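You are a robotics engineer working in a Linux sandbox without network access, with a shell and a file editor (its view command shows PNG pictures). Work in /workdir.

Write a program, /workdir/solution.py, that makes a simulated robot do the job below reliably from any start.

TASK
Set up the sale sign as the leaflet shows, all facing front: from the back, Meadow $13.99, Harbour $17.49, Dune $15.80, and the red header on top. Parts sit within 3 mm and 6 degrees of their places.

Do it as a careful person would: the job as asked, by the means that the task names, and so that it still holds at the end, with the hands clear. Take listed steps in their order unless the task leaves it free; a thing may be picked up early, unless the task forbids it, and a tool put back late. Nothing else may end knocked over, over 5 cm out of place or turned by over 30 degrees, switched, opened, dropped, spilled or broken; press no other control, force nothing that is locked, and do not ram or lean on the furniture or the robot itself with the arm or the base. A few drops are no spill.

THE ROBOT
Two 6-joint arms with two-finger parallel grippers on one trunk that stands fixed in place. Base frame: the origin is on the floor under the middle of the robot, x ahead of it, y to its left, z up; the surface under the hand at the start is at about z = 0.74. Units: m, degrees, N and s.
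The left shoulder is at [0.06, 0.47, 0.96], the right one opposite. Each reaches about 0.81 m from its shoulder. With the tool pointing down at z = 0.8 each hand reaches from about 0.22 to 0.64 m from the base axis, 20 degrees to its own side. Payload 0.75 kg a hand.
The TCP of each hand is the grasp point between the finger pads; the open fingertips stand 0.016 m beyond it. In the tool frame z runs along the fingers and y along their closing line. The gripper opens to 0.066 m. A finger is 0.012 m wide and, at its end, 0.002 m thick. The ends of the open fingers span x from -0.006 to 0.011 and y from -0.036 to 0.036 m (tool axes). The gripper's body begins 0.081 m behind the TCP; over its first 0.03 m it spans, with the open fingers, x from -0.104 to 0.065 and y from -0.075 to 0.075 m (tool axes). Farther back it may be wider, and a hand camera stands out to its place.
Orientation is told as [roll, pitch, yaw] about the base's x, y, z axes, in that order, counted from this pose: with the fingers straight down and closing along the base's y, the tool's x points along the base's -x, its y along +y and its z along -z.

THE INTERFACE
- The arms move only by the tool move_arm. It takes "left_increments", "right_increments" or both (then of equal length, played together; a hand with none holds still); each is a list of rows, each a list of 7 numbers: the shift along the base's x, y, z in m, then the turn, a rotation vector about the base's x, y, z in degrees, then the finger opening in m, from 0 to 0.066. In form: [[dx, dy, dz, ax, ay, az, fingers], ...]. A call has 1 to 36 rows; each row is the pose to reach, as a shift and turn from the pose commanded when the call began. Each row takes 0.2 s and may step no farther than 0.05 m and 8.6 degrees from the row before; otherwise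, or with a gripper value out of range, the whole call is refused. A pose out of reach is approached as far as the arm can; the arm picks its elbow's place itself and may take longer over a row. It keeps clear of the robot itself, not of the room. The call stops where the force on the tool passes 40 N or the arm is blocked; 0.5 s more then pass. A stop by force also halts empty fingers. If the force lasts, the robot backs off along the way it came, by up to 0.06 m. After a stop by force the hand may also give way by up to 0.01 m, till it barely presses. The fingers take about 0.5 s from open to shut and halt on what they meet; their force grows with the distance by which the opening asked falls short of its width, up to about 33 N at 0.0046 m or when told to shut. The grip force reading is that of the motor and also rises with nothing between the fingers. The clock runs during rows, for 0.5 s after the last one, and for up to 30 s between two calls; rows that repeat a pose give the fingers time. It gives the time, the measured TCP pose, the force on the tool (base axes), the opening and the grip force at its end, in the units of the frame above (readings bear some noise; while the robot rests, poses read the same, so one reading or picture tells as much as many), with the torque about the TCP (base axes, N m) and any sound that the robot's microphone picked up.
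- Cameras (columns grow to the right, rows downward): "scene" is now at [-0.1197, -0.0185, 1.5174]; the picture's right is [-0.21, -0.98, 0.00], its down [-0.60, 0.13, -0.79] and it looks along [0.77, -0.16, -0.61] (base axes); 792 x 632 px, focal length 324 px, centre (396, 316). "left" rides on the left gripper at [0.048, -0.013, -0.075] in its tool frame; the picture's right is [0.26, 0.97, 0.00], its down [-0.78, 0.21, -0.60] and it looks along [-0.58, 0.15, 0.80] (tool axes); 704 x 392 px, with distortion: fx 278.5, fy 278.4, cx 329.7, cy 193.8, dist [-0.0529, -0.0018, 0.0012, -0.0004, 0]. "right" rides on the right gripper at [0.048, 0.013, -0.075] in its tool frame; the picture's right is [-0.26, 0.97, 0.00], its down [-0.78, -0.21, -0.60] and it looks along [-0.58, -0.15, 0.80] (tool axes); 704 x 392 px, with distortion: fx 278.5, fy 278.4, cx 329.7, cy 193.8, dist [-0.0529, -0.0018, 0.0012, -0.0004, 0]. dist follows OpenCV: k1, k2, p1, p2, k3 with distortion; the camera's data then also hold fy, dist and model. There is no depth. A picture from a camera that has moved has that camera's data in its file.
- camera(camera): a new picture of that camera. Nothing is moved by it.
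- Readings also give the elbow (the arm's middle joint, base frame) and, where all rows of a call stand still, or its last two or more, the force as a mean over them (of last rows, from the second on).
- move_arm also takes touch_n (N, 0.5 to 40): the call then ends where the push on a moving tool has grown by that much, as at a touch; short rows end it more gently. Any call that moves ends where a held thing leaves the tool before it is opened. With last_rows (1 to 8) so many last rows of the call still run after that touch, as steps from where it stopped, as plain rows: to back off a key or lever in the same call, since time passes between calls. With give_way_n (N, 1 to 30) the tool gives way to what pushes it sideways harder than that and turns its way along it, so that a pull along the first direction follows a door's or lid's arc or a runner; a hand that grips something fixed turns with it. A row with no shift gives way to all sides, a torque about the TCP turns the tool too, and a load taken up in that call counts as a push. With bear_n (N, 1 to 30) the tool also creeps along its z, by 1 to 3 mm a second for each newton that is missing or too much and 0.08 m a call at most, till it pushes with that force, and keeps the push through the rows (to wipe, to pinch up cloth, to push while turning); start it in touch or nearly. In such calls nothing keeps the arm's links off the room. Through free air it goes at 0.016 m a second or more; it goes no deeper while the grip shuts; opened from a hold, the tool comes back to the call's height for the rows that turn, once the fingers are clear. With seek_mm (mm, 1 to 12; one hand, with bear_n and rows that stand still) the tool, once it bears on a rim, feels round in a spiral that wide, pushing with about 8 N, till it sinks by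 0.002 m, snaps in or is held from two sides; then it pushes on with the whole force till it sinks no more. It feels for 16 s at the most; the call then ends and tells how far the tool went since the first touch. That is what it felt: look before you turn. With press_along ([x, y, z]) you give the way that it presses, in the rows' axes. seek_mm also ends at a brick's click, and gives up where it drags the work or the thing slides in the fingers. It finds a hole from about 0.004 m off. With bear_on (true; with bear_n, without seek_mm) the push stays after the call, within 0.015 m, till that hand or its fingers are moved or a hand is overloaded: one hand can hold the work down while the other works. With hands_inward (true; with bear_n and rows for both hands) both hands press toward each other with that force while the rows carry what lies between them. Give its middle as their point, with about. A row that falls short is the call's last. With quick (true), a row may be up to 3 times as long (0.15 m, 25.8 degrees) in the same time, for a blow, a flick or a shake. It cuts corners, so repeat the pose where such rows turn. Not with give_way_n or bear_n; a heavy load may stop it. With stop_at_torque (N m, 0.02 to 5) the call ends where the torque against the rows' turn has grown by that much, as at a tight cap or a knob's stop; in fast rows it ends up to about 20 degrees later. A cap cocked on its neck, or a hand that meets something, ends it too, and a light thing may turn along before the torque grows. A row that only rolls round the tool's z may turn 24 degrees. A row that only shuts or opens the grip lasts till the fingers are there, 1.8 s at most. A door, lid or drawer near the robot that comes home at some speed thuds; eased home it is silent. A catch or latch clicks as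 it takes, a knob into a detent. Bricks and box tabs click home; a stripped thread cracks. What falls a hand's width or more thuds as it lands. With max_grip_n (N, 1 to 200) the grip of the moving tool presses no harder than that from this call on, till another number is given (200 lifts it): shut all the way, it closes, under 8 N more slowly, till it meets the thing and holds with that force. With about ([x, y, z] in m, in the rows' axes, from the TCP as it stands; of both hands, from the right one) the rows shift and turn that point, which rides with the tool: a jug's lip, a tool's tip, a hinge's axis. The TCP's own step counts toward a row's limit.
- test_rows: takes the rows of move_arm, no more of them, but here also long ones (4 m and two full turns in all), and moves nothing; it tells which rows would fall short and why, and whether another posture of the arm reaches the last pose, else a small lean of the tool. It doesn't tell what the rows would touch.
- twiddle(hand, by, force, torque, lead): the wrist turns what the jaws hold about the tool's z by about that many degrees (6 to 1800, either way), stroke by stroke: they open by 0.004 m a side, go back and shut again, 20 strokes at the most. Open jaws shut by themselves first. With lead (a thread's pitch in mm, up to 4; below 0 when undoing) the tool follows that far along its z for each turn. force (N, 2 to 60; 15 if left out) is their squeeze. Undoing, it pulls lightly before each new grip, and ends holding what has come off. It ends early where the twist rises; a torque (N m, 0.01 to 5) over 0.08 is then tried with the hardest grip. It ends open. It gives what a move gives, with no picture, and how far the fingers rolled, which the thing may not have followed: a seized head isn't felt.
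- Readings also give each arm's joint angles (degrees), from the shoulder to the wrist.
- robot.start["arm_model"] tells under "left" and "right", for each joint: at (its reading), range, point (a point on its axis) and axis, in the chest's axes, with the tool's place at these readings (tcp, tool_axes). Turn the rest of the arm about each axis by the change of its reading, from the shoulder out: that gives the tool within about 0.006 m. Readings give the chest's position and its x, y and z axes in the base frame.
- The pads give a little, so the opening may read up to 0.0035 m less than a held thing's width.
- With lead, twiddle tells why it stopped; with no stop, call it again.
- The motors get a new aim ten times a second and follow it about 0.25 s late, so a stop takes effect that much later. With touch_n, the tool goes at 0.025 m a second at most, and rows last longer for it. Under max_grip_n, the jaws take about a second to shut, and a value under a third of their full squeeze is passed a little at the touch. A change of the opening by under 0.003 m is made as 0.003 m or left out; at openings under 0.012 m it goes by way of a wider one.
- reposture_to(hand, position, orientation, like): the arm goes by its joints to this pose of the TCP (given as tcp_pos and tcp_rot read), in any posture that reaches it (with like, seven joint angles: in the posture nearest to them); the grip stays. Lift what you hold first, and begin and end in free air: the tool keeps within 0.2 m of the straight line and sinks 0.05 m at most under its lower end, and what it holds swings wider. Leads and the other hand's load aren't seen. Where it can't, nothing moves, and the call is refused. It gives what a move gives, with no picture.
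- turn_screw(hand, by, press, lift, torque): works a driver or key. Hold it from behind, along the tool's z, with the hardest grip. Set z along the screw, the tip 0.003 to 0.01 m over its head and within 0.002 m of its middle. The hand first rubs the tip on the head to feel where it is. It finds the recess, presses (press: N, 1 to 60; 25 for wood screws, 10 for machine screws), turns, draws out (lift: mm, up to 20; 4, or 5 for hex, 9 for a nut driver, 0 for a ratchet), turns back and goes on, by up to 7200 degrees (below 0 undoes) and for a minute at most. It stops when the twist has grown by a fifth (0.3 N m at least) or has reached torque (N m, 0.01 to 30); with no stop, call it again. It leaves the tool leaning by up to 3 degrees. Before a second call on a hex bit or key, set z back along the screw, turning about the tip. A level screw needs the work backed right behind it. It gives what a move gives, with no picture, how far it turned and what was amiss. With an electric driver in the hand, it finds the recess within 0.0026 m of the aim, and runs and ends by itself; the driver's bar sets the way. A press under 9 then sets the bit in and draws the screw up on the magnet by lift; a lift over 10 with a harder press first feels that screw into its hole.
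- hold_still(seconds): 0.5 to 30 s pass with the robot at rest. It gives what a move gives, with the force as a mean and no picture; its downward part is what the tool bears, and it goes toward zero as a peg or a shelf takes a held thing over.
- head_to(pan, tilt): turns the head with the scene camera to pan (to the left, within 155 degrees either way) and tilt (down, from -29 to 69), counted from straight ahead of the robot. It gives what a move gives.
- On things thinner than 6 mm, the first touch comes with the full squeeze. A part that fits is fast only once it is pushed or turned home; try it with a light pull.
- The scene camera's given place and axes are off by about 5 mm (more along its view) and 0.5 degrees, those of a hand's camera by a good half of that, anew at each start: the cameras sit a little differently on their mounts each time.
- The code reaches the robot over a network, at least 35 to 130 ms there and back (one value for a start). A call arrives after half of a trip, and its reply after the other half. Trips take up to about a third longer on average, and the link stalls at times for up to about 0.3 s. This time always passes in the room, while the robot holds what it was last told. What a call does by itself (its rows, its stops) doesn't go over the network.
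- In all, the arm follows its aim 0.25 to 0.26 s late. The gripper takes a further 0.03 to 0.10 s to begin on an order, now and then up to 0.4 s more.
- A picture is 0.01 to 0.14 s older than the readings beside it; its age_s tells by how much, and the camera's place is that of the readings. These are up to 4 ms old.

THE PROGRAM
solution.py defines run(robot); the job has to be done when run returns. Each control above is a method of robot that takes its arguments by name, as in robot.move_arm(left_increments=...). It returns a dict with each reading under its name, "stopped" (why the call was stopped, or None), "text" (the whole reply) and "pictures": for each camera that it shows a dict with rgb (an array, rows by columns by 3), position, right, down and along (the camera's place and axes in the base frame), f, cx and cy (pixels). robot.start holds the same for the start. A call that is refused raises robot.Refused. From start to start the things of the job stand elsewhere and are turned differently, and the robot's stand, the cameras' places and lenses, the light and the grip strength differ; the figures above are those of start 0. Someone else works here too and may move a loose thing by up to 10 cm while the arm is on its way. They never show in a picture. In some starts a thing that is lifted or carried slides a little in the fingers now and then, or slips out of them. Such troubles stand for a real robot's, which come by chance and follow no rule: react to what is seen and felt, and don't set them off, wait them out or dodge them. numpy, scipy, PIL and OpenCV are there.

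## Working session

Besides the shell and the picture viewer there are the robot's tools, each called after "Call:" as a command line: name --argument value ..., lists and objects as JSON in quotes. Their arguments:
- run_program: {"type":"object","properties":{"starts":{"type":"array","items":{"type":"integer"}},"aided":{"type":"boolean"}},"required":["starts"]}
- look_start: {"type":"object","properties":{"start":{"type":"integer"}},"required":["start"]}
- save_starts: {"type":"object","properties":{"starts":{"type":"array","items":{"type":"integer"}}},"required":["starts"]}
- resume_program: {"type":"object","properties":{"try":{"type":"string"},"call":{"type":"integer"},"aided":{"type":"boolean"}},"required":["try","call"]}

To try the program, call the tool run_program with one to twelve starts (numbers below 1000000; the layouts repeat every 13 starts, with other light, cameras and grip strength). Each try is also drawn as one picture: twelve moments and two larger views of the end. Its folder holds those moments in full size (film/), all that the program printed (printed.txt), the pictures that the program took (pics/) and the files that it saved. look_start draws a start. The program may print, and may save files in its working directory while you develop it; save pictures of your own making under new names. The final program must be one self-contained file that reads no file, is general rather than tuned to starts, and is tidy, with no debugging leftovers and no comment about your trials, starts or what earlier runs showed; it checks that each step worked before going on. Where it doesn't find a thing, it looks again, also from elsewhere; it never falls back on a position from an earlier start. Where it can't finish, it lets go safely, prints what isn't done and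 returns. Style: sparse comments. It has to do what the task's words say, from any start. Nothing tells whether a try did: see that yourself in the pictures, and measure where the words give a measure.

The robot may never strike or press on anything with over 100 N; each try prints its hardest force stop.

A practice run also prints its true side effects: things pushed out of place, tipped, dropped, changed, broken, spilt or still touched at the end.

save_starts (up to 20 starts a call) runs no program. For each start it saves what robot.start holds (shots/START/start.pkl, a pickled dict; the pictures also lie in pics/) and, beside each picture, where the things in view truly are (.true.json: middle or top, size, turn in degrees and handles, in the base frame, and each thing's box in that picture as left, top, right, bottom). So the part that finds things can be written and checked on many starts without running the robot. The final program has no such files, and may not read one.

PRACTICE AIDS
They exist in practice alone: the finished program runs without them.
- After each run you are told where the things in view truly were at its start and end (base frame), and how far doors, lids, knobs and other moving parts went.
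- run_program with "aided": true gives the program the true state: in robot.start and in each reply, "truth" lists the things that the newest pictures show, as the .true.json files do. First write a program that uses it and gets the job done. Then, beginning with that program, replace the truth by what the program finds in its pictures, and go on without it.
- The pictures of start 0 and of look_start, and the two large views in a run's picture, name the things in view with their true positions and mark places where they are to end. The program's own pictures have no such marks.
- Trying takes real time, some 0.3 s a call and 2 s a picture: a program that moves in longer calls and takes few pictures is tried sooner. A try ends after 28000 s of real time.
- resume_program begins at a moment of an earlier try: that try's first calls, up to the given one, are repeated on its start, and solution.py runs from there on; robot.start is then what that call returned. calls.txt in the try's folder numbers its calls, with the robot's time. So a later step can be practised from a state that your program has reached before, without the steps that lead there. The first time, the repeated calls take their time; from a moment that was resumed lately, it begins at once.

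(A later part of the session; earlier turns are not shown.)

View /workdir/v/a.png

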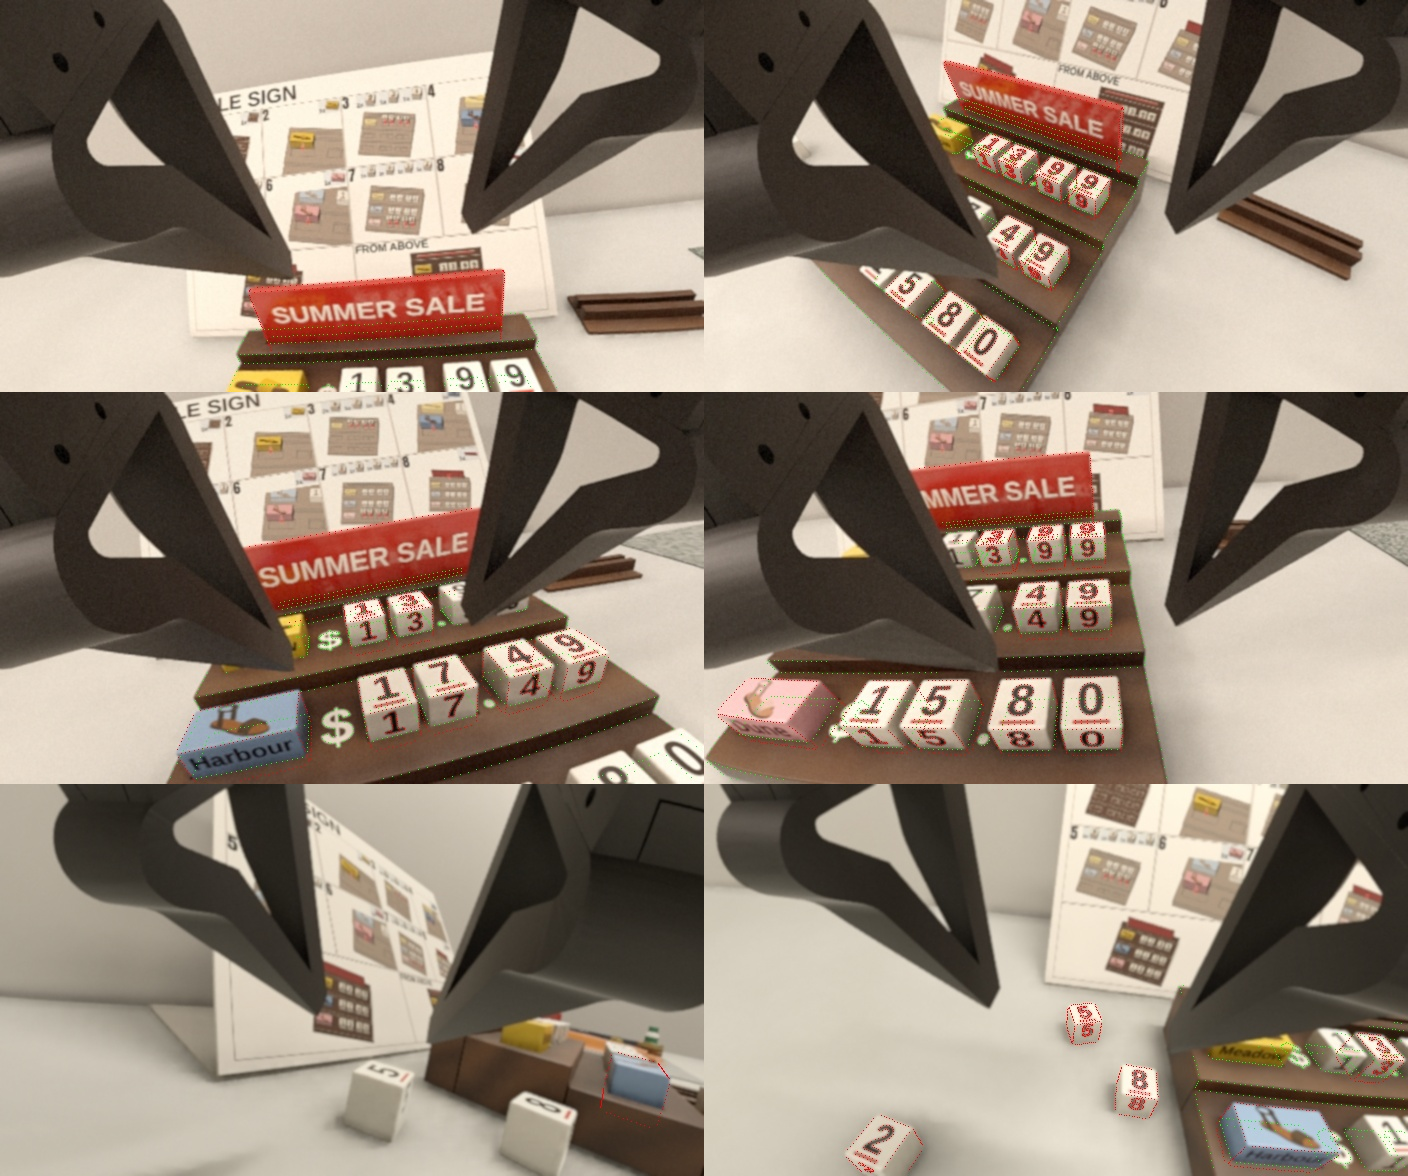

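```bash
cd /workdir; wc -l src/*.py; cat src/i_job.py
```

```text
    85 src/a_base.py
   369 src/b_vision.py
    67 src/c_kin.py
    66 src/d_prints.py
   232 src/e_parts.py
   167 src/f_arm.py
   386 src/g_world.py
   332 src/h_plan.py
   376 src/i_job.py
  2080 total


# ---------------------------------------------------------------- the job

# Where the pads go in the stand's frame, their tilt in degrees, and how much of the arm's bearing they follow.
STAND_VIEWS = [(0.03, 0.04, 0.15, 15, 0.5), (0, 0, 0.12, 30, 1), (0.12, 0.09, 0.13, 20, 0.7), (0, 0.08, 0.13, 0, 0.2),
               (0.06, 0.02, 0.12, 10, 0.7), (-0.03, 0.05, 0.11, 25, 0.6), (0.08, 0.1, 0.11, 15, 1)]


class Job:
    def __init__(self, robot):
        self.robot = robot
        self.arms = [Arm(robot, "left"), Arm(robot, "right")]
        self.world = World(self.arms)
        self.plan = Planner(self.world)
        self.active = None
        self.oriented = False
        self.open_views = {}
        self.pockets = [Pocket(name, row, column)
                        for row, block, price in ROWS for column, name in enumerate([block, *price])]
        self.slot = Slot()
        self.seats = self.pockets + [self.slot]

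    # -- getting about

    def park(self, arm):
        rest = tool_pose((0.32, 0.47 * arm.side, 0.99))
        if arm.miss(rest) < 0.03:
            return
        if self.world.stand is None:
            above = shifted(arm.pose, max(0.97 - arm.pose[2, 3], 0) * UP)
            arm.follow(joint_path(arm.hand, np.array([arm.pose, above, rest])))
        else:
            arm.follow(self.plan.route(arm, rest))
        arm.restate_aim()

    def travel(self, arm, goal):
        if self.active not in (None, arm):
            self.park(self.active)
        self.active = arm
        for _ in range(2):
            arm.follow(self.plan.route(arm, goal))
            if arm.miss(goal) < 12 * MM:
                return
            arm.restate_aim()
        raise Mishap(f"the {arm.hand} arm fell short of its goal")

    def look(self, arm, around=True):
        self.check_grip(arm)
        return self.world.look(arm, around)

    def check_grip(self, arm):
        thing = arm.held
        if thing and arm.gap < min(2 * thing.model.half.min() - 4.5 * MM, 0.02):
            arm.release(OPEN)
            self.world.forget(thing)
            raise Mishap(f"the {thing.name} has left the fingers")

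    # -- finding things

    def survey(self):
        if self.oriented:
            return True
        for arm in self.arms:
            arm.opening = OPEN
            self.park(arm)
            any(arm.find_mount() for _ in range(3))
            self.open_views[arm] = arm.picture()
        if not any(map(self.world.find_stand, self.head_views())):
            raise Mishap("the stand is not to be seen")
        if self.world.header not in self.world.things:
            any(map(self.world.find_header, self.head_views()))
        for arm in self.arms[::-1]:
            self.view_stand(arm)
        self.oriented = True
        self.search(lambda: not self.world.lacking(), self.world.stand[:3, 3], 0.3)
        return True

    def head_views(self):
        for arm in self.arms:
            self.park(arm)
        for pan in (-10, -28, 10, 28):
            self.robot.head_to(pan=pan, tilt=40)
            yield Picture(self.robot.camera(camera="scene")["pictures"]["scene"])

    def view(self, thing):
        """Look at a part from near by. Gives the parts that are seen there."""
        arm, T = self.plan.view_of(self.open_views, thing)
        if arm is None:
            return []
        arm.opening = OPEN
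        self.travel(arm, T)
        return self.look(arm).things

    def view_stand(self, arm):
        """Look at the stand from a few poses, which tells the errors of the arm's readings."""
        found = 0
        for x, y, z, tilt, share in STAND_VIEWS:
            p = apply(self.world.stand, (x, y * arm.side, z))
            out = unit((p - SHOULDER[arm.hand]) * [1, 1, 0])
            pads = p - out * np.arange(0, 0.2, 0.01)[:, None]
            views = tool_pose(pads, tilt * DEG, share * np.arctan2(out[1], out[0]))
            self.travel(arm, views[np.argmax(strain(arm, views) < 0.5)])
            found += self.look(arm, found > 0).stand is not None
            if found == 3:
                break
        if not found:
            raise Mishap(f"the {arm.hand} camera doesn't see the stand")

    def search(self, done, about, radius):
        """Look over the table, nearest to a point first, until done() says so."""
        weight = np.exp(-norm(CELLS[:, :2] - about[:2], axis=1) / radius)
        for _ in range(2):
            for _ in range(16):
                if done():
                    return True
                arm, view = self.plan.next_view(self.open_views, weight * ~self.world.seen)
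                if arm is None:
                    break
                arm.opening = OPEN
                self.travel(arm, view)
                self.look(arm)
                self.world.seen |= in_view(self.open_views[arm], view @ arm.mount, CELLS)
            self.world.seen[:] = False
        return done()

    def find(self, name):
        if name != "header":
            about = self.world.last_places.get(name, self.world.stand[:3, 3])
            self.search(lambda: name not in self.world.lacking(), about, 0.1)
            return bool(self.world.loose(name))
        for _ in range(3):
            if any(thing in self.view(thing) for thing in self.world.loose(name)):
                return True
            any(map(self.world.find_header, self.head_views()))
        return False

    # -- handling

    def reach(self, thing, seat, places):
        """Bring open fingers round a part. Gives the arm, and whether the part can go straight to its seat."""
        name = thing.name
        for _ in range(4):
            _, arm, grip, width, direct = self.plan.choose(thing, seat, places)
            if arm is None:
                break
            before = thing.pose
            arm.opening = opening_for(width)
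            self.travel(arm, hovering(levelled(thing.pose) @ grip))
            seen = self.look(arm).things
            if thing not in (self.world.things if thing.model.bare else seen):
                break
            if thing.name != name:
                raise Mishap(f"the {name} looks different from near by")
            T = levelled(thing.pose) @ grip
            stages = np.array([T, hovering(T, 0.3), hovering(T, 0.6)])
            if (norm(before[:3, 3] - thing.pose[:3, 3]) < 12 * MM and angle_between(before, thing.pose) < 12 * DEG
                    and self.plan.fits(arm, thing, stages, arm.opening)):
                for goal, tolerance in ((hovering(T, 0.45), 2 * MM), (T, 1.5 * MM)):
                    arm.line(goal)
                    arm.settle(goal, tolerance)
                return arm, direct
        self.world.forget(thing)
        raise Mishap(f"the {name} is not where it was, or can't be reached")

    def lift(self, arm, thing):
        start, opening = arm.pose, arm.opening
        arm.grip(thing)
        width = 2 * np.abs(thing.in_tool[1, :3]) @ thing.model.half
        if width - 4 * MM < arm.gap < width + 14 * MM:
            arm.line(shifted(arm.pose, 0.04 * UP))
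            if arm.gap < width + 0.6 * MM:
                self.look(arm)
                return
            arm.line(start)
        arm.release(opening)
        arm.line(hovering(start))
        raise Mishap(f"the {thing.name} is not gripped well")

    def set_down(self, arm, seat=None, places=None):
        thing, width = arm.held, arm.gap + MM
        for _ in range(4):
            grip = inv(thing.in_tool)
            _, place = self.plan.best_place(arm, thing, grip, width, places or self.plan.places(thing, seat))
            if place is None:
                _, place = self.plan.best_place(arm, thing, grip, width, self.plan.places(thing, None))
            if place is None:
                raise Mishap(f"there is no room for the {thing.name}")
            self.travel(arm, shifted(place @ grip, 0.04 * UP))
            known = len(self.world.things)
            self.look(arm)
            T = place @ inv(thing.in_tool)
            if len(self.world.things) <= known and self.plan.fits(arm, thing, T[None], width):
                break
            places = None
        arm.line(shifted(T, 6 * MM * UP), shifted(T, -(4 if thing.name == "header" else 2) * MM * UP))
        self.leave(arm)

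    def leave(self, arm):
        arm.relax()
        if arm.held.name == "header":
            self.balance(arm, arm.held)
        else:
            arm.release(opening_for(arm.gap + MM))
        arm.line(arm.pose @ pose((0, 0, -0.025)), hovering(arm.pose))
        self.look(arm)

    def balance(self, arm, thing):
        """Let the header come to rest between loose fingers, until it is seen to stand by itself."""
        arm.release(0.008)
        for _ in range(6):
            self.robot.hold_still(seconds=1)
            arm.set_opening(0.026)
            lean, sure = self.world.see_lean(arm, thing)
            if sure and norm(lean) < 4.5 * DEG:
                break
            arm.set_opening(0.008)
            arm.line(shifted(arm.pose, -2 * MM * sure * unit(lean)))
        arm.set_opening(0.036)

    def insert(self, arm, seat):
        """Lower one corner of the leaning part into its seat, slide it into the seat's corner, and let it stand up."""
        thing = arm.held

        def tool(*entry):
            return self.world.stand @ seat.entry(arm.side, *entry) @ inv(thing.in_tool)

        for tries in range(5):
            costs, (lean,) = self.plan.seat_costs(arm, thing, seat, inv(thing.in_tool)[None])
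            if not np.isfinite(costs[0]):
                return False
            entering, grip = np.maximum(lean, seat.entering), thing.in_tool
            self.travel(arm, tool(entering, 3.5, 3.5, 22))
            first = self.look(arm, False)
            arm.line(tool(entering, 3.5, 3.5, 6))
            second = self.look(arm, False)
            if not (first.stand or second.stand or seat.resurveyed):
                self.oriented, seat.resurveyed = False, True
                raise Mishap("the stand is not seen where it was")
            if angle_between(grip, thing.in_tool) > 4 * DEG:
                continue
            arm.settle(tool(entering, 3.5, 3.5, 2.5), 1.5 * MM)
            deeper = -1.5 * MM * min(tries, 2) * UP
            arm.line(*[shifted(tool(*entry), deeper) for entry in seat.stroke(entering, lean)], step=2 * MM)
            self.look(arm, False)
            arm.relax()
            if seat.entered(inv(self.world.stand) @ thing.pose, arm.side, tries):
                self.drop_in(arm, seat, tool((0, 0), 3, 0, -4))
                return True
            arm.line(shifted(arm.pose, 0.025 * UP))
        return False

    def drop_in(self, arm, seat, upright):
        """Let the part fall home. The header is pushed upright between the loose fingers, so that it slides down."""
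        thing = arm.held
        arm.release(arm.gap + (11 if seat is self.slot else 5) * MM)
        thing.or_at = self.world.stand @ seat.pose
        if seat is self.slot:
            skews = np.arange(-24, 25) * DEG
            T = upright @ pose(PAD, rot(0, skews)) @ pose(-PAD)
            costs = strain(arm, T) + np.abs(skews) / (3 * DEG)
            if np.isfinite(costs.min()):
                arm.line(T[costs.argmin()], step=2 * MM)
            arm.set_opening(0.04)
        arm.line(shifted(arm.pose, 0.02 * UP), hovering(arm.pose))
        if seat is self.slot:
            if thing in self.view(thing) and tilt_of(thing.pose) > 2 * DEG and self.world.is_at(thing, seat):
                self.straighten(thing)
        else:
            self.look(arm)
            if not self.seated(seat):
                self.view(thing)

    def straighten(self, thing):
        """Shift the header to its place in the slot with a light pinch. A hard grip would jam it there."""
        arm, _ = self.reach(thing, self.slot, self.plan.places(thing, self.slot))
        M, pinched = inv(self.world.stand @ self.slot.pose) @ thing.pose, apply(inv(thing.pose) @ arm.pose, PAD)
        back, along = (pinched - apply(M, pinched))[0], -apply(M, -thing.model.half * UP)[1]
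        along = along + 2.5 * MM * np.sign(along) if M[2, 3] > 3 * MM else 0
        goal = shifted(arm.pose, self.world.stand[:3, :3] @ [back, along, 0])
        arm.set_opening(0, max_grip_n=4)
        arm.line(goal, step=2 * MM)
        arm.set_opening(0.04)
        arm.line(shifted(arm.pose, 0.02 * UP), hovering(arm.pose))
        thing.or_at = self.world.stand @ self.slot.pose
        self.view(thing)

    def empty_hands(self):
        for arm in self.arms:
            self.check_grip(arm)
            thing = arm.held
            if thing:
                thing.place(arm, thing.in_tool)
                if room(apply(thing.pose, thing.model.corners()), self.world.boxes(thing)) < 2 * MM:
                    self.leave(arm)
                else:
                    self.set_down(arm)

    # -- the order of the work

    def seated(self, seat):
        for thing in self.world.loose(seat.name):
            if thing.sighted and not any(thing is arm.held for arm in self.arms) and self.world.misfit(thing, seat) < 1:
                thing.seat = seat
        return any(thing.seat is seat for thing in self.world.things)

    def advance(self, seat):
        """Take the next step towards filling a seat. True if there is none left to take."""
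        if self.survey() and self.seated(seat) or not self.find(seat.name) or self.seated(seat):
            return True
        near = [thing for thing in self.world.things if not thing.seat and self.world.is_at(thing, seat)]
        strays = [thing for thing in near if thing.name != seat.name]
        if strays:
            arm, _ = self.reach(strays[0], None, self.plan.places(strays[0], None))
            self.lift(arm, strays[0])
            self.set_down(arm)
        elif near and seat is self.slot:
            self.straighten(near[0])
        else:
            loose = self.world.loose(seat.name)
            loose = near or [thing for thing in loose if thing.model.bare] or loose
            places = self.plan.places(loose[0], seat)
            thing = min(loose, key=lambda thing: self.plan.choose(thing, seat, places)[0])
            arm, direct = self.reach(thing, seat, places)
            self.lift(arm, thing)
            if not (direct and self.insert(arm, seat)):
                self.set_down(arm, seat, places)
        return self.seated(seat)

    def inspect(self):
        """Look at the seated parts once more. One that isn't seen in its place counts as loose again."""
        pending = [thing for thing in self.world.things if thing.seat]
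        for thing in pending * 2:
            if thing in pending:
                right = [other for other in self.view(thing) if other.seat and self.world.misfit(other, other.seat) < 1]
                pending = [other for other in pending if other not in right]
        for thing in pending:
            thing.seat, thing.sighted = None, False
        return True

    def retire(self):
        for arm in self.arms:
            self.park(arm)
        return True

    def persist(self, tries, step, *arguments):
        """Repeat a step until it is done, with empty hands before each try."""
        for _ in range(tries):
            try:
                self.empty_hands()
                if step(*arguments):
                    return True
            except Mishap as mishap:
                print(f"Trouble: {mishap}.")
        return False

    def missing(self):
        return [seat for seat in self.seats if not any(thing.seat is seat for thing in self.world.things)]

    def work(self):
        for _ in range(3):
            if not self.missing() or not self.persist(3, self.survey):
                return
            side = np.sign(self.world.stand[1, 3])
            pockets = sorted(self.pockets, key=lambda seat: (-seat.row, seat.name in DIGITS, side * seat.pose[1, 3]))
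            for seat in pockets + [self.slot]:
                self.persist(10, self.advance, seat)
            self.persist(3, self.inspect)


def run(robot):
    job = Job(robot)
    job.work()
    job.persist(5, job.retire)
    missing = [seat.label for seat in job.missing()]
    print("Not done: " + ", ".join(missing) if missing else "The sign is set up.")
```

```bash
cd /workdir; cat src/g_world.py
```

```text
# ---------------------------------------------------------------- what is where

STEP_BOXES = [(pose(((x0 + x1) / 2, 0, z / 2)), np.array([(x1 - x0) / 2, HALF_WIDTH, z / 2]))
              for x0, x1, z in zip(STEP_X, STEP_X[1:], STEP_Z)]
PART_BOXES = [(pose((x + POCKET_X, y, z + 6 * MM)), np.r_[half, 15 * MM])
              for x, z in zip(STEP_X[:3], STEP_Z) for y, half in zip(POCKET_Y, POCKET_HALF)]
PART_BOXES.append((pose((SLOT_X, 0, STEP_Z[3] + 0.03)), np.r_[SLOT_HALF, 0.03]))
LEAFLET_LEAN = turn(1, 29 * DEG)
LEAFLET_BOX = pose((0.003, 0, 0.15)), np.array([0.005, 0.218, 0.155])
TRUNK_BOX = pose((0, 0, 0.9)), np.array([0.15, 0.33, 0.4])
HOLDER_BOX = pose((0, 0, -0.031)), np.array([0.022, 0.06, 0.01])
CELLS = grid(np.arange(0.25, 0.85, 0.02), np.arange(-0.75, 0.76, 0.02), [TABLE_Z + PART_HEIGHT])
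UPRIGHT_TURNS = turn(2, np.array([-25, 25, 0, -65, 65, 180, 130, -130]) * DEG)
ERROR_SPREAD = np.r_[np.full(6, 3 * DEG), np.full(6, 0.4 * DEG), np.full(3, 3 * MM)]


def best_pose(pic, groups, poses, blur):
    scores = np.concatenate([likeness(pic, groups, inv(pic.cam) @ part, blur) for part in np.array_split(poses, 20)])
    return poses[scores.argmax()], scores.max()


def whitener(cov):
    return np.linalg.cholesky(inv(cov)).T


class Thing:
    """A part or the stand, placed by where it was in a hand's frame at certain joint readings."""

    def __init__(self, model, arm, in_tool):
        self.model, self.name = model, getattr(model, "name", "stand")
        self.seat, self.handled, self.votes = None, False, 0
        self.place(arm, in_tool)

    def place(self, arm, in_tool):
        self.arm, self.q, self.in_tool = arm, arm.q, in_tool
        self.doubt, self.sighted, self.or_at = spread(4, 3), False, None
        self.refresh()

    def refresh(self):
        self.pose = corrected(self.arm.hand, self.q, self.arm.errors) @ self.in_tool


class Calibration:
    """The errors of both arms' readings, from views of the stand and of parts that stand on the table."""

    def __init__(self, arms, stand):
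        self.arms = arms
        self.marks = [[] for _ in arms]
        self.guess = np.r_[arms[0].errors, arms[1].errors, stand[:2, 3], yaw_of(stand)]
        self.prior = np.diag(np.r_[ERROR_SPREAD, ERROR_SPREAD, 15 * MM, 15 * MM, 3 * DEG] ** -2)
        self.x = self.guess.copy()

    def add(self, arm, fit, height=None):
        in_tool = arm.mount @ fit.K
        noise = moved_cov(spread(1, 0.3), in_tool) + spread(0.3, 0.1 if height is None else 0.5)
        cov = inv(fit.info + np.eye(6)) + noise
        weight = np.zeros((6, 6))
        told = slice(0, 6) if height is None else slice(2, 5)
        weight[told, told] = whitener(cov[told, told])
        self.marks[self.arms.index(arm)].append((arm.q, in_tool, weight, height or 0))

    def residuals(self, x):
        stand = pose(np.c_[x[:, 30:32], np.full(len(x), TABLE_Z)], rot(2, x[:, 32]))[:, None]
        out = []
        for i, (arm, marks) in enumerate(zip(self.arms, self.marks)):
            if marks:
                q, in_tool, weight, height = map(np.array, zip(*marks))
                M = corrected(arm.hand, q, x[:, None, 15 * i:15 * i + 15]) @ in_tool
                D = inv(stand) @ M
                r = np.stack([D[..., 0, 3], D[..., 1, 3], D[..., 2, 3] - height,
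                              D[..., 2, 1], -D[..., 2, 0], D[..., 1, 0]], -1)
                out.append(np.einsum("nij,mnj->mni", weight, r))
        return np.concatenate(out, 1)

    def solve(self):
        for scale in (30, 3, 3) if sum(map(len, self.marks)) < 40 else (3,):
            r = self.residuals(np.r_[[self.x], self.x + 1e-6 * np.eye(33)])
            w = np.repeat(1 / (1 + (norm(r[0], axis=1) / scale) ** 2), 6)
            J, r = (r[1:] - r[0]).reshape(33, -1) / 1e-6, r[0].ravel()
            self.x -= np.linalg.solve((J * w) @ J.T + self.prior, J @ (w * r) + self.prior @ (self.x - self.guess))
        for i, arm in enumerate(self.arms):
            arm.errors = self.x[15 * i:15 * i + 15]


class World:
    def __init__(self, arms):
        self.arms = arms
        self.things = []
        self.fixtures = []
        self.stand = self.stand_view = self.header = self.holder = self.calibration = None
        self.seen = np.zeros(len(CELLS), bool)
        self.last_places = {}

    def loose(self, name):
        return [thing for thing in self.things if thing.name == name and not thing.seat]

    def lacking(self):
        names = [thing.name for thing in self.things]
        return {name for name in WANTED if names.count(name) < WANTED.count(name)}

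    def forget(self, thing):
        """The part is no longer where it was: the table around there has to be searched again."""
        self.things = [other for other in self.things if other is not thing]
        self.last_places[thing.name] = thing.pose[:3, 3]
        self.seen &= norm(CELLS[:, :2] - thing.pose[:2, 3], axis=1) > 0.25

    def find_stand(self, pic):
        """The stand and the leaflet, roughly, in a picture of the head's camera."""
        eye = pic.cam[:3, 3] - (0.47, 0, TABLE_Z)
        groups = [(feature, P[::2], values[::2]) for feature, P, values in open_groups(STAND, eye, PART_BOXES)]
        places = grid(np.arange(0.25, 0.72, 0.012), np.arange(-0.45, 0.45, 0.012), [TABLE_Z])
        poses = np.concatenate([pose(places, rot(2, a * DEG)) for a in range(-24, 25, 12)])
        rough, _ = best_pose(pic, groups, poses, 2)
        cov = spread([8, 8, 1], [0.2, 0.2, 4])
        fits = [locate(pic, STAND, inv(pic.cam) @ rough, cov, PART_BOXES) for _ in range(2)]
        fit = max(fits, key=lambda fit: fit.support)
        if Sighting(pic, STAND, fit, PART_BOXES).likeness < 0.5:
            return False
        found = pic.cam @ fit.K
        self.stand = pose((*found[:2, 3], TABLE_Z), rot(2, yaw_of(found)))
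        self.calibration, self.stand_view = Calibration(self.arms, self.stand), None
        sheet = grid(np.arange(0.28, 0.01, -0.02), np.arange(0.2, -0.21, -0.02), [0])[:, ::-1]
        places = grid(np.arange(0.23, 0.36, 0.006), np.arange(-0.25, 0.25, 0.006), [0])
        poses = np.concatenate([self.stand @ pose(places, rot(2, a * DEG)) @ LEAFLET_LEAN for a in (-4, 0, 4)])
        leaflet, score = best_pose(pic, [("light", sheet, -bitmap("leaflet").ravel())], poses, 1)
        if score < 0.4:
            leaflet = self.stand @ pose((0.27, 0, 0)) @ LEAFLET_LEAN
        self.fixtures = [(inv(self.stand) @ leaflet @ LEAFLET_BOX[0], LEAFLET_BOX[1])] + STEP_BOXES
        return True

    def find_header(self, pic):
        """The upright header, roughly, in a picture of the head's camera."""
        model, found = MODELS["header"], []
        in_slot = apply(self.stand, (SLOT_X, 0, STEP_Z[3] - SLOT_DEPTH + model.half[2]))
        for p in colour_guesses(pic, "header", self.ground) + [in_slot]:
            places = p + grid(np.arange(-30, 31, 6), np.arange(-30, 31, 6), [0]) * MM
            poses = np.concatenate([pose(places, rot(2, a * DEG)) for a in range(-78, 79, 6)])
            rough, _ = best_pose(pic, model.shades_from(pic.cam[:3, 3] - p), poses, 1)
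            cov = spread([4, 4, 0.5], [0.3, 0.3, 3])
            found.append(Sighting(pic, model, track(pic, model, inv(pic.cam) @ rough, cov, (), (2, 2, 2))))
        best, arm = max(found, key=lambda s: s.score), self.arms[1]
        if best.likeness < 0.4:
            return False
        in_tool = inv(arm.pose) @ best.pose
        self.holder = self.holder or Thing(model, arm, in_tool)
        self.header = self.header or Thing(model, arm, in_tool)
        self.header.place(arm, in_tool)
        self.header.doubt = spread([12, 12, 4], [1.5, 1.5, 3])
        self.things = [thing for thing in self.things if thing is not self.header] + [self.header]
        return True

    def boxes(self, without=None):
        boxes = [(thing.pose, thing.model.half) for thing in self.things if thing is not without]
        if self.holder is not None and not (without and without.name == "header"):
            boxes.append((self.holder.pose @ HOLDER_BOX[0], HOLDER_BOX[1]))
        return boxes + [(self.stand @ M, half) for M, half in self.fixtures] + [TRUNK_BOX]

    def screens(self, pic, M, size, without=None):
        """The boxes that may hide something of that size at M, in its frame."""
        eye, near = pic.cam[:3, 3], []
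        for box, half in self.boxes(without):
            t = np.clip((box[:3, 3] - eye) @ (M[:3, 3] - eye) / norm(M[:3, 3] - eye) ** 2, 0, 1)
            itself = norm(box[:3, 3] - M[:3, 3]) < 18 * MM and half.max() < 0.03
            if norm(eye + t * (M[:3, 3] - eye) - box[:3, 3]) < size + norm(half) and not itself:
                near.append((inv(M) @ box, half))
        return near

    def ground(self, P):
        local = apply(inv(self.stand), P)
        step = stand_height(local, False)
        return TABLE_Z + np.where(step > 0, step - POCKET_DEPTH / 2, 0)

    def sight(self, pic, model, M, cov, without=None, coarse=False):
        screens = self.screens(pic, M, norm(model.half), without)
        K = inv(pic.cam) @ M
        fit = locate(pic, model, K, cov, screens) if coarse else track(pic, model, K, cov, screens, (3, 2, 2, 2))
        return Sighting(pic, model, fit, screens)

    def resight(self, pic, thing, M, cov):
        """A known part where it is expected: first by its edges alone, then by a wider search."""
        def merit(sighting):
            x = untwist(inv(M) @ sighting.pose)
            return sighting.score - 0.002 * x @ np.linalg.solve(cov, x)

        best = self.sight(pic, thing.model, M, cov, thing)
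        for _ in range(2):
            if not best.clear:
                best = max(best, self.sight(pic, thing.model, M, cov, thing, True), key=merit)
        return best

    def see_stand(self, arm, pic):
        K = inv(pic.cam) @ self.stand
        points = apply(K, STAND.edge)
        if (pic.shows(points) & (norm(points, axis=1) < 0.3)).sum() < 200:
            return None
        model = Assembly([thing.seat for thing in self.things if thing.seat])
        screens = [(inv(self.stand) @ thing.pose, thing.model.half - 1.2 * MM * bool(thing.seat))
                   for thing in self.things if norm(thing.pose[:3, 3] - self.stand[:3, 3]) < 0.35]
        lever = inv(arm.pose) @ self.stand
        known = bool(self.calibration.marks[self.arms.index(arm)])
        fit = track(pic, model, K, moved_cov(spread(3, 1), lever), screens, (6, 4, 3, 2, 2))
        for shift, angle in ((3, 1), (4, 1.5), (10, 3)) if known else ((10, 3),) * 5:
            if fit.support < 0.8:
                other = locate(pic, model, K, moved_cov(spread(shift, angle), lever), screens)
                fit = max(fit, other, key=lambda fit: fit.support)
        return fit if fit.support > 0.66 and fit.count > 130 else None

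    def see_held(self, arm, pic):
        """Measure how the held part sits in the fingers. It can slide and pivot, but stays square between them."""
        thing, best = arm.held, None
        for slip in (1, 3, 3):
            cov = moved_cov(spread([3 * slip, 0.4, 3 * slip], [1, 4 * slip, 1]), pose(-PAD) @ thing.in_tool)
            sighting = self.resight(pic, thing, arm.pose @ squared(thing.in_tool), cov)
            in_tool = arm.mount @ sighting.fit.K
            error = squared(in_tool) @ inv(in_tool)
            square = norm(apply(error, PAD) - PAD) < 2 * MM and angle_between(error, np.eye(4)) < 6 * DEG
            if square and (sighting.good or sighting.fit.support > 0.85):
                best = sighting if best is None or sighting.score > best.score else best
                if best.clear:
                    break
        if best:
            thing.place(arm, arm.mount @ best.fit.K)
        pic.hide(apply(inv(arm.mount) @ thing.in_tool, thing.model.corners()), 3)
        return best

    def see_lean(self, arm, thing):
        """Which way and how far the header leans between the open fingers, and whether that is seen well."""
        pic, foot = arm.picture(), pose(-thing.model.half * UP)
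        guesses = inv(pic.cam) @ thing.pose @ foot @ turn(1, np.arange(-18, 19, 3) * DEG) @ inv(foot)
        fits = [track(pic, thing.model, K, spread(2, 0.7), reaches=(8, 5, 3, 2, 2)) for K in guesses]
        best = max(fits, key=lambda fit: fit.support)
        return (pic.cam @ best.K)[:3, 2] * [1, 1, 0], best.support > 0.65

    def discover(self, pic):
        found = [max((self.sight(pic, MODELS[name], M, spread(5, 3)) for name, M in guess), key=lambda s: s.score)
                 for guess in digit_guesses(pic, self.ground)]
        for name in BLOCKS:
            known = [thing for thing in self.things if thing.name == name]
            if not any(thing.seat or thing is arm.held for thing in known for arm in self.arms):
                places = [thing.pose[:3, 3] for thing in known if not thing.model.bare]
                found += self.discover_block(pic, MODELS[name], UPRIGHT_TURNS, places)
        return [s for s in found + self.discover_tumbled(pic) if s.good and self.on_ground(s)]

    def on_ground(self, sighting):
        lowest = apply(sighting.pose, sighting.model.corners())[:, 2].min()
        return abs(lowest - self.ground(sighting.pose[:3, 3])) < 14 * MM

    def discover_block(self, pic, model, turns, known=()):
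        for p in colour_guesses(pic, model.name, self.ground):
            if norm(p - pic.cam[:3, 3]) < 0.34 and all(norm(place - p) > model.half[1] for place in known):
                for M in shifted(turns, p + (np.abs(turns[:, 2, :3]) @ model.half - model.half[2])[:, None] * UP):
                    face = pose(R=rot(2, -yaw_of(M @ resting(M))) @ M[:3, :3])
                    cov = moved_cov(spread([8, 8, 3], [2, 2, 18]), face)
                    sighting = self.sight(pic, model, M, cov, coarse=True)
                    if sighting.clear and sighting.fit.count > 55:
                        return [sighting]
        return []

    def discover_tumbled(self, pic):
        """Parts that have gone missing may lie on any face, so they are sought by their shape."""
        lost, found = self.lacking() & set(self.last_places), []
        turns = turn(2, np.array([-60, 0, 60]) * DEG)
        for name in lost & set(BLOCKS):
            found += self.discover_block(pic, BARE[name], np.r_[turns, turns @ turn(0, np.pi / 2)])
        if lost - set(BLOCKS):
            def unclaimed(p):
                return norm(p - pic.cam[:3, 3]) < 0.27 and all(norm(p - t.pose[:3, 3]) > 22 * MM for t in self.things)

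            for M in [M for M in cube_guesses(pic, self.ground) if unclaimed(M[:3, 3])][:8]:
                name = min(lost - set(BLOCKS), key=lambda name: norm(self.last_places[name] - M[:3, 3]))
                sighting = self.sight(pic, BARE[name], M, spread([3, 3, 2], [3, 3, 5]), coarse=True)
                if sighting.clear and sighting.fit.count > 70 and unclaimed(sighting.pose[:3, 3]):
                    return found + [sighting]
        return found

    def orient(self, pic, thing):
        """Vote on which way round a tumbled part lies, by where its prints are seen and where they are not."""
        turns = thing.model.symmetries
        K = inv(thing.arm.mount) @ thing.in_tool @ pose(R=turns)
        for feature, P, values, normal in MODELS[thing.name].shades:
            facing = unit(inv(K)[:, :3, 3] - P.mean(0)) @ normal > 0.25
            in_view = sample(pic.free, pic.project(apply(K, P))).mean(1) > 0.7
            thing.votes = thing.votes + facing * in_view * (likeness(pic, [(feature, P, values)], K, 1) - 0.4)
        upright, unchanged = turns[:, :, 2] @ thing.pose[2, :3], np.trace(turns, axis1=1, axis2=2)
        best = turns[np.argmax(thing.votes + 0.02 * upright + 0.002 * unchanged)]
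        thing.votes = thing.votes[np.einsum("ab,ibc,jac->ij", best, turns, turns).argmax(1)]
        thing.place(thing.arm, thing.in_tool @ pose(R=best))

    def lay_flat(self, pic, thing):
        """An outline alone tells distance and tilt badly, so they are taken from the table that the part lies on."""
        M, eye = levelled(thing.pose, 20 * DEG), pic.cam[:3, 3]
        if self.ground(M[:3, 3]) == TABLE_Z:
            ray, height = M[:3, 3] - eye, TABLE_Z + np.abs(M[2, :3]) @ thing.model.half
            thing.place(thing.arm, inv(thing.arm.pose) @ shifted(M, ray * (height - M[2, 3]) / ray[2]))
            thing.doubt = moved_cov(spread([3, 3, 0.5], [0.3, 0.3, 3]), pose(R=M[:3, :3]))

    def share_in_view(self, pic, thing):
        model, K = thing.model, inv(pic.cam) @ thing.pose
        screens, edge = self.screens(pic, thing.pose, norm(model.half), thing), model.edge[:model.rim]
        return np.mean(pic.shows(apply(K, edge)) & ~unseen(model, edge, inv(K)[:3, 3], screens))

    def look(self, arm, around=True):
        """Take a picture with the hand's camera and learn what it shows."""
        pic = arm.picture([-arm.side])
        pic.held = self.see_held(arm, pic) if arm.held else None
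        arm.hide_fingers(pic, [arm.side])
        pic.stand = self.see_stand(arm, pic)
        if pic.stand:
            self.calibration.add(arm, pic.stand)
            self.stand_view = Thing(STAND, arm, arm.mount @ pic.stand.K)
            self.recalibrate(arm, pic)
        pic.things = self.see_things(arm, pic) if around else []
        return pic

    def see_things(self, arm, pic):
        sightings, confirmed = self.discover(pic), []
        for thing in list(self.things):
            distance = norm(thing.pose[:3, 3] - pic.cam[:3, 3])
            here = [s for s in sightings if norm(s.pose[:3, 3] - thing.pose[:3, 3]) < 18 * MM]
            sightings = [s for s in sightings if s not in here]
            share = self.share_in_view(pic, thing) if distance < (0.4 if thing.name == "header" else 0.26) else 0
            if share > (0.2 if thing.name == "header" else 0.4) and not any(s.clear and not s.model.bare for s in here):
                here += [self.resight(pic, thing, M, thing.doubt) for M in (thing.pose, thing.or_at) if M is not None]
            fitting = [s for s in here
                       if s.good and (s.model is thing.model or s.clear and not s.model.bare and not thing.seat)]
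            if fitting:
                confirmed.append((thing, max(fitting, key=lambda s: (not s.model.bare, s.score))))
            elif share > 0.85 and not thing.seat and max(s.score for s in here) < 0.7:
                self.forget(thing)
        for sighting in sorted(sightings, key=lambda s: (not s.clear, s.model.bare, -s.score)):
            if all(norm(sighting.pose[:3, 3] - s.pose[:3, 3]) > 18 * MM for _, s in confirmed):
                name = sighting.model.name
                self.things = [thing for thing in self.things if name in DIGITS or thing.name != name]
                self.things.append(Thing(sighting.model, arm, np.eye(4)))
                confirmed.append((self.things[-1], sighting))
        for thing, sighting in confirmed:
            thing.model, thing.name = sighting.model, sighting.model.name
            thing.place(arm, arm.mount @ sighting.fit.K)
            thing.sighted = not thing.model.bare
            on_table = self.ground(thing.pose[:3, 3]) == TABLE_Z and tilt_of(thing.pose) < 6 * DEG
            if thing.name == "header":
                self.holder = self.holder if thing.handled else Thing(thing.model, arm, thing.in_tool)
                thing.doubt = spread([3, 3, 2], [0.8, 0.8, 1.2])
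            elif thing.model.bare:
                self.orient(pic, thing)
                self.lay_flat(pic, thing)
            elif on_table and sighting.clear and norm(sighting.fit.K[:3, 3]) < 0.26:
                self.calibration.add(arm, sighting.fit, PART_HEIGHT / 2)
        self.recalibrate(arm, pic)
        self.seen |= in_view(pic, pic.cam, CELLS)
        return [thing for thing, _ in confirmed]

    def misfit(self, thing, seat):
        """How far a part is from its seat; 1 is the most that the noise of its last sighting explains."""
        place = self.stand @ seat.nearest(inv(self.stand) @ thing.pose)
        shift, angle = thing.pose[:3, 3] - place[:3, 3], angle_between(place, thing.pose)
        ray = unit(thing.pose[:3, :3] @ apply(inv(thing.in_tool), thing.arm.mount[:3, 3]))
        return max(norm(np.cross(shift, ray)) / (2.2 * MM), abs(shift @ ray) / (4 * MM), angle / (4.5 * DEG))

    def is_at(self, thing, seat):
        """Whether a part is in its seat or on it, if not well."""
        offset = apply(inv(self.stand @ seat.pose), thing.pose[:3, 3])
        near = np.all(np.abs(offset) < np.maximum(seat.half, 0.013) + [0, 0, 0.01])
        return near and (seat.name != "header" or tilt_of(thing.pose) < 25 * DEG)

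    def recalibrate(self, arm, pic):
        if any(self.calibration.marks):
            self.calibration.solve()
        pic.cam = arm.pose @ arm.mount
        for thing in filter(None, self.things + [self.stand_view, self.holder]):
            thing.refresh()
        if self.stand_view:
            self.stand = self.stand_view.pose
        for thing in self.things:
            if thing.seat and not (pic.stand and thing.arm is arm and thing.q is arm.q):
                thing.pose = self.stand @ thing.seat.pose


def in_view(pic, cams, points):
    """Whether a cube's top at these points would be seen whole and sharp from these camera poses."""
    local = apply(inv(cams), points)
    distance = norm(local, axis=-1)
    return ((sample(pic.inner(), pic.project(local)) > 0.9) & (distance < 0.29) & (local[..., 2] > 0.55 * distance)
            & (cams[..., 2, 3, None] - points[:, 2] > 0.5 * distance))
```

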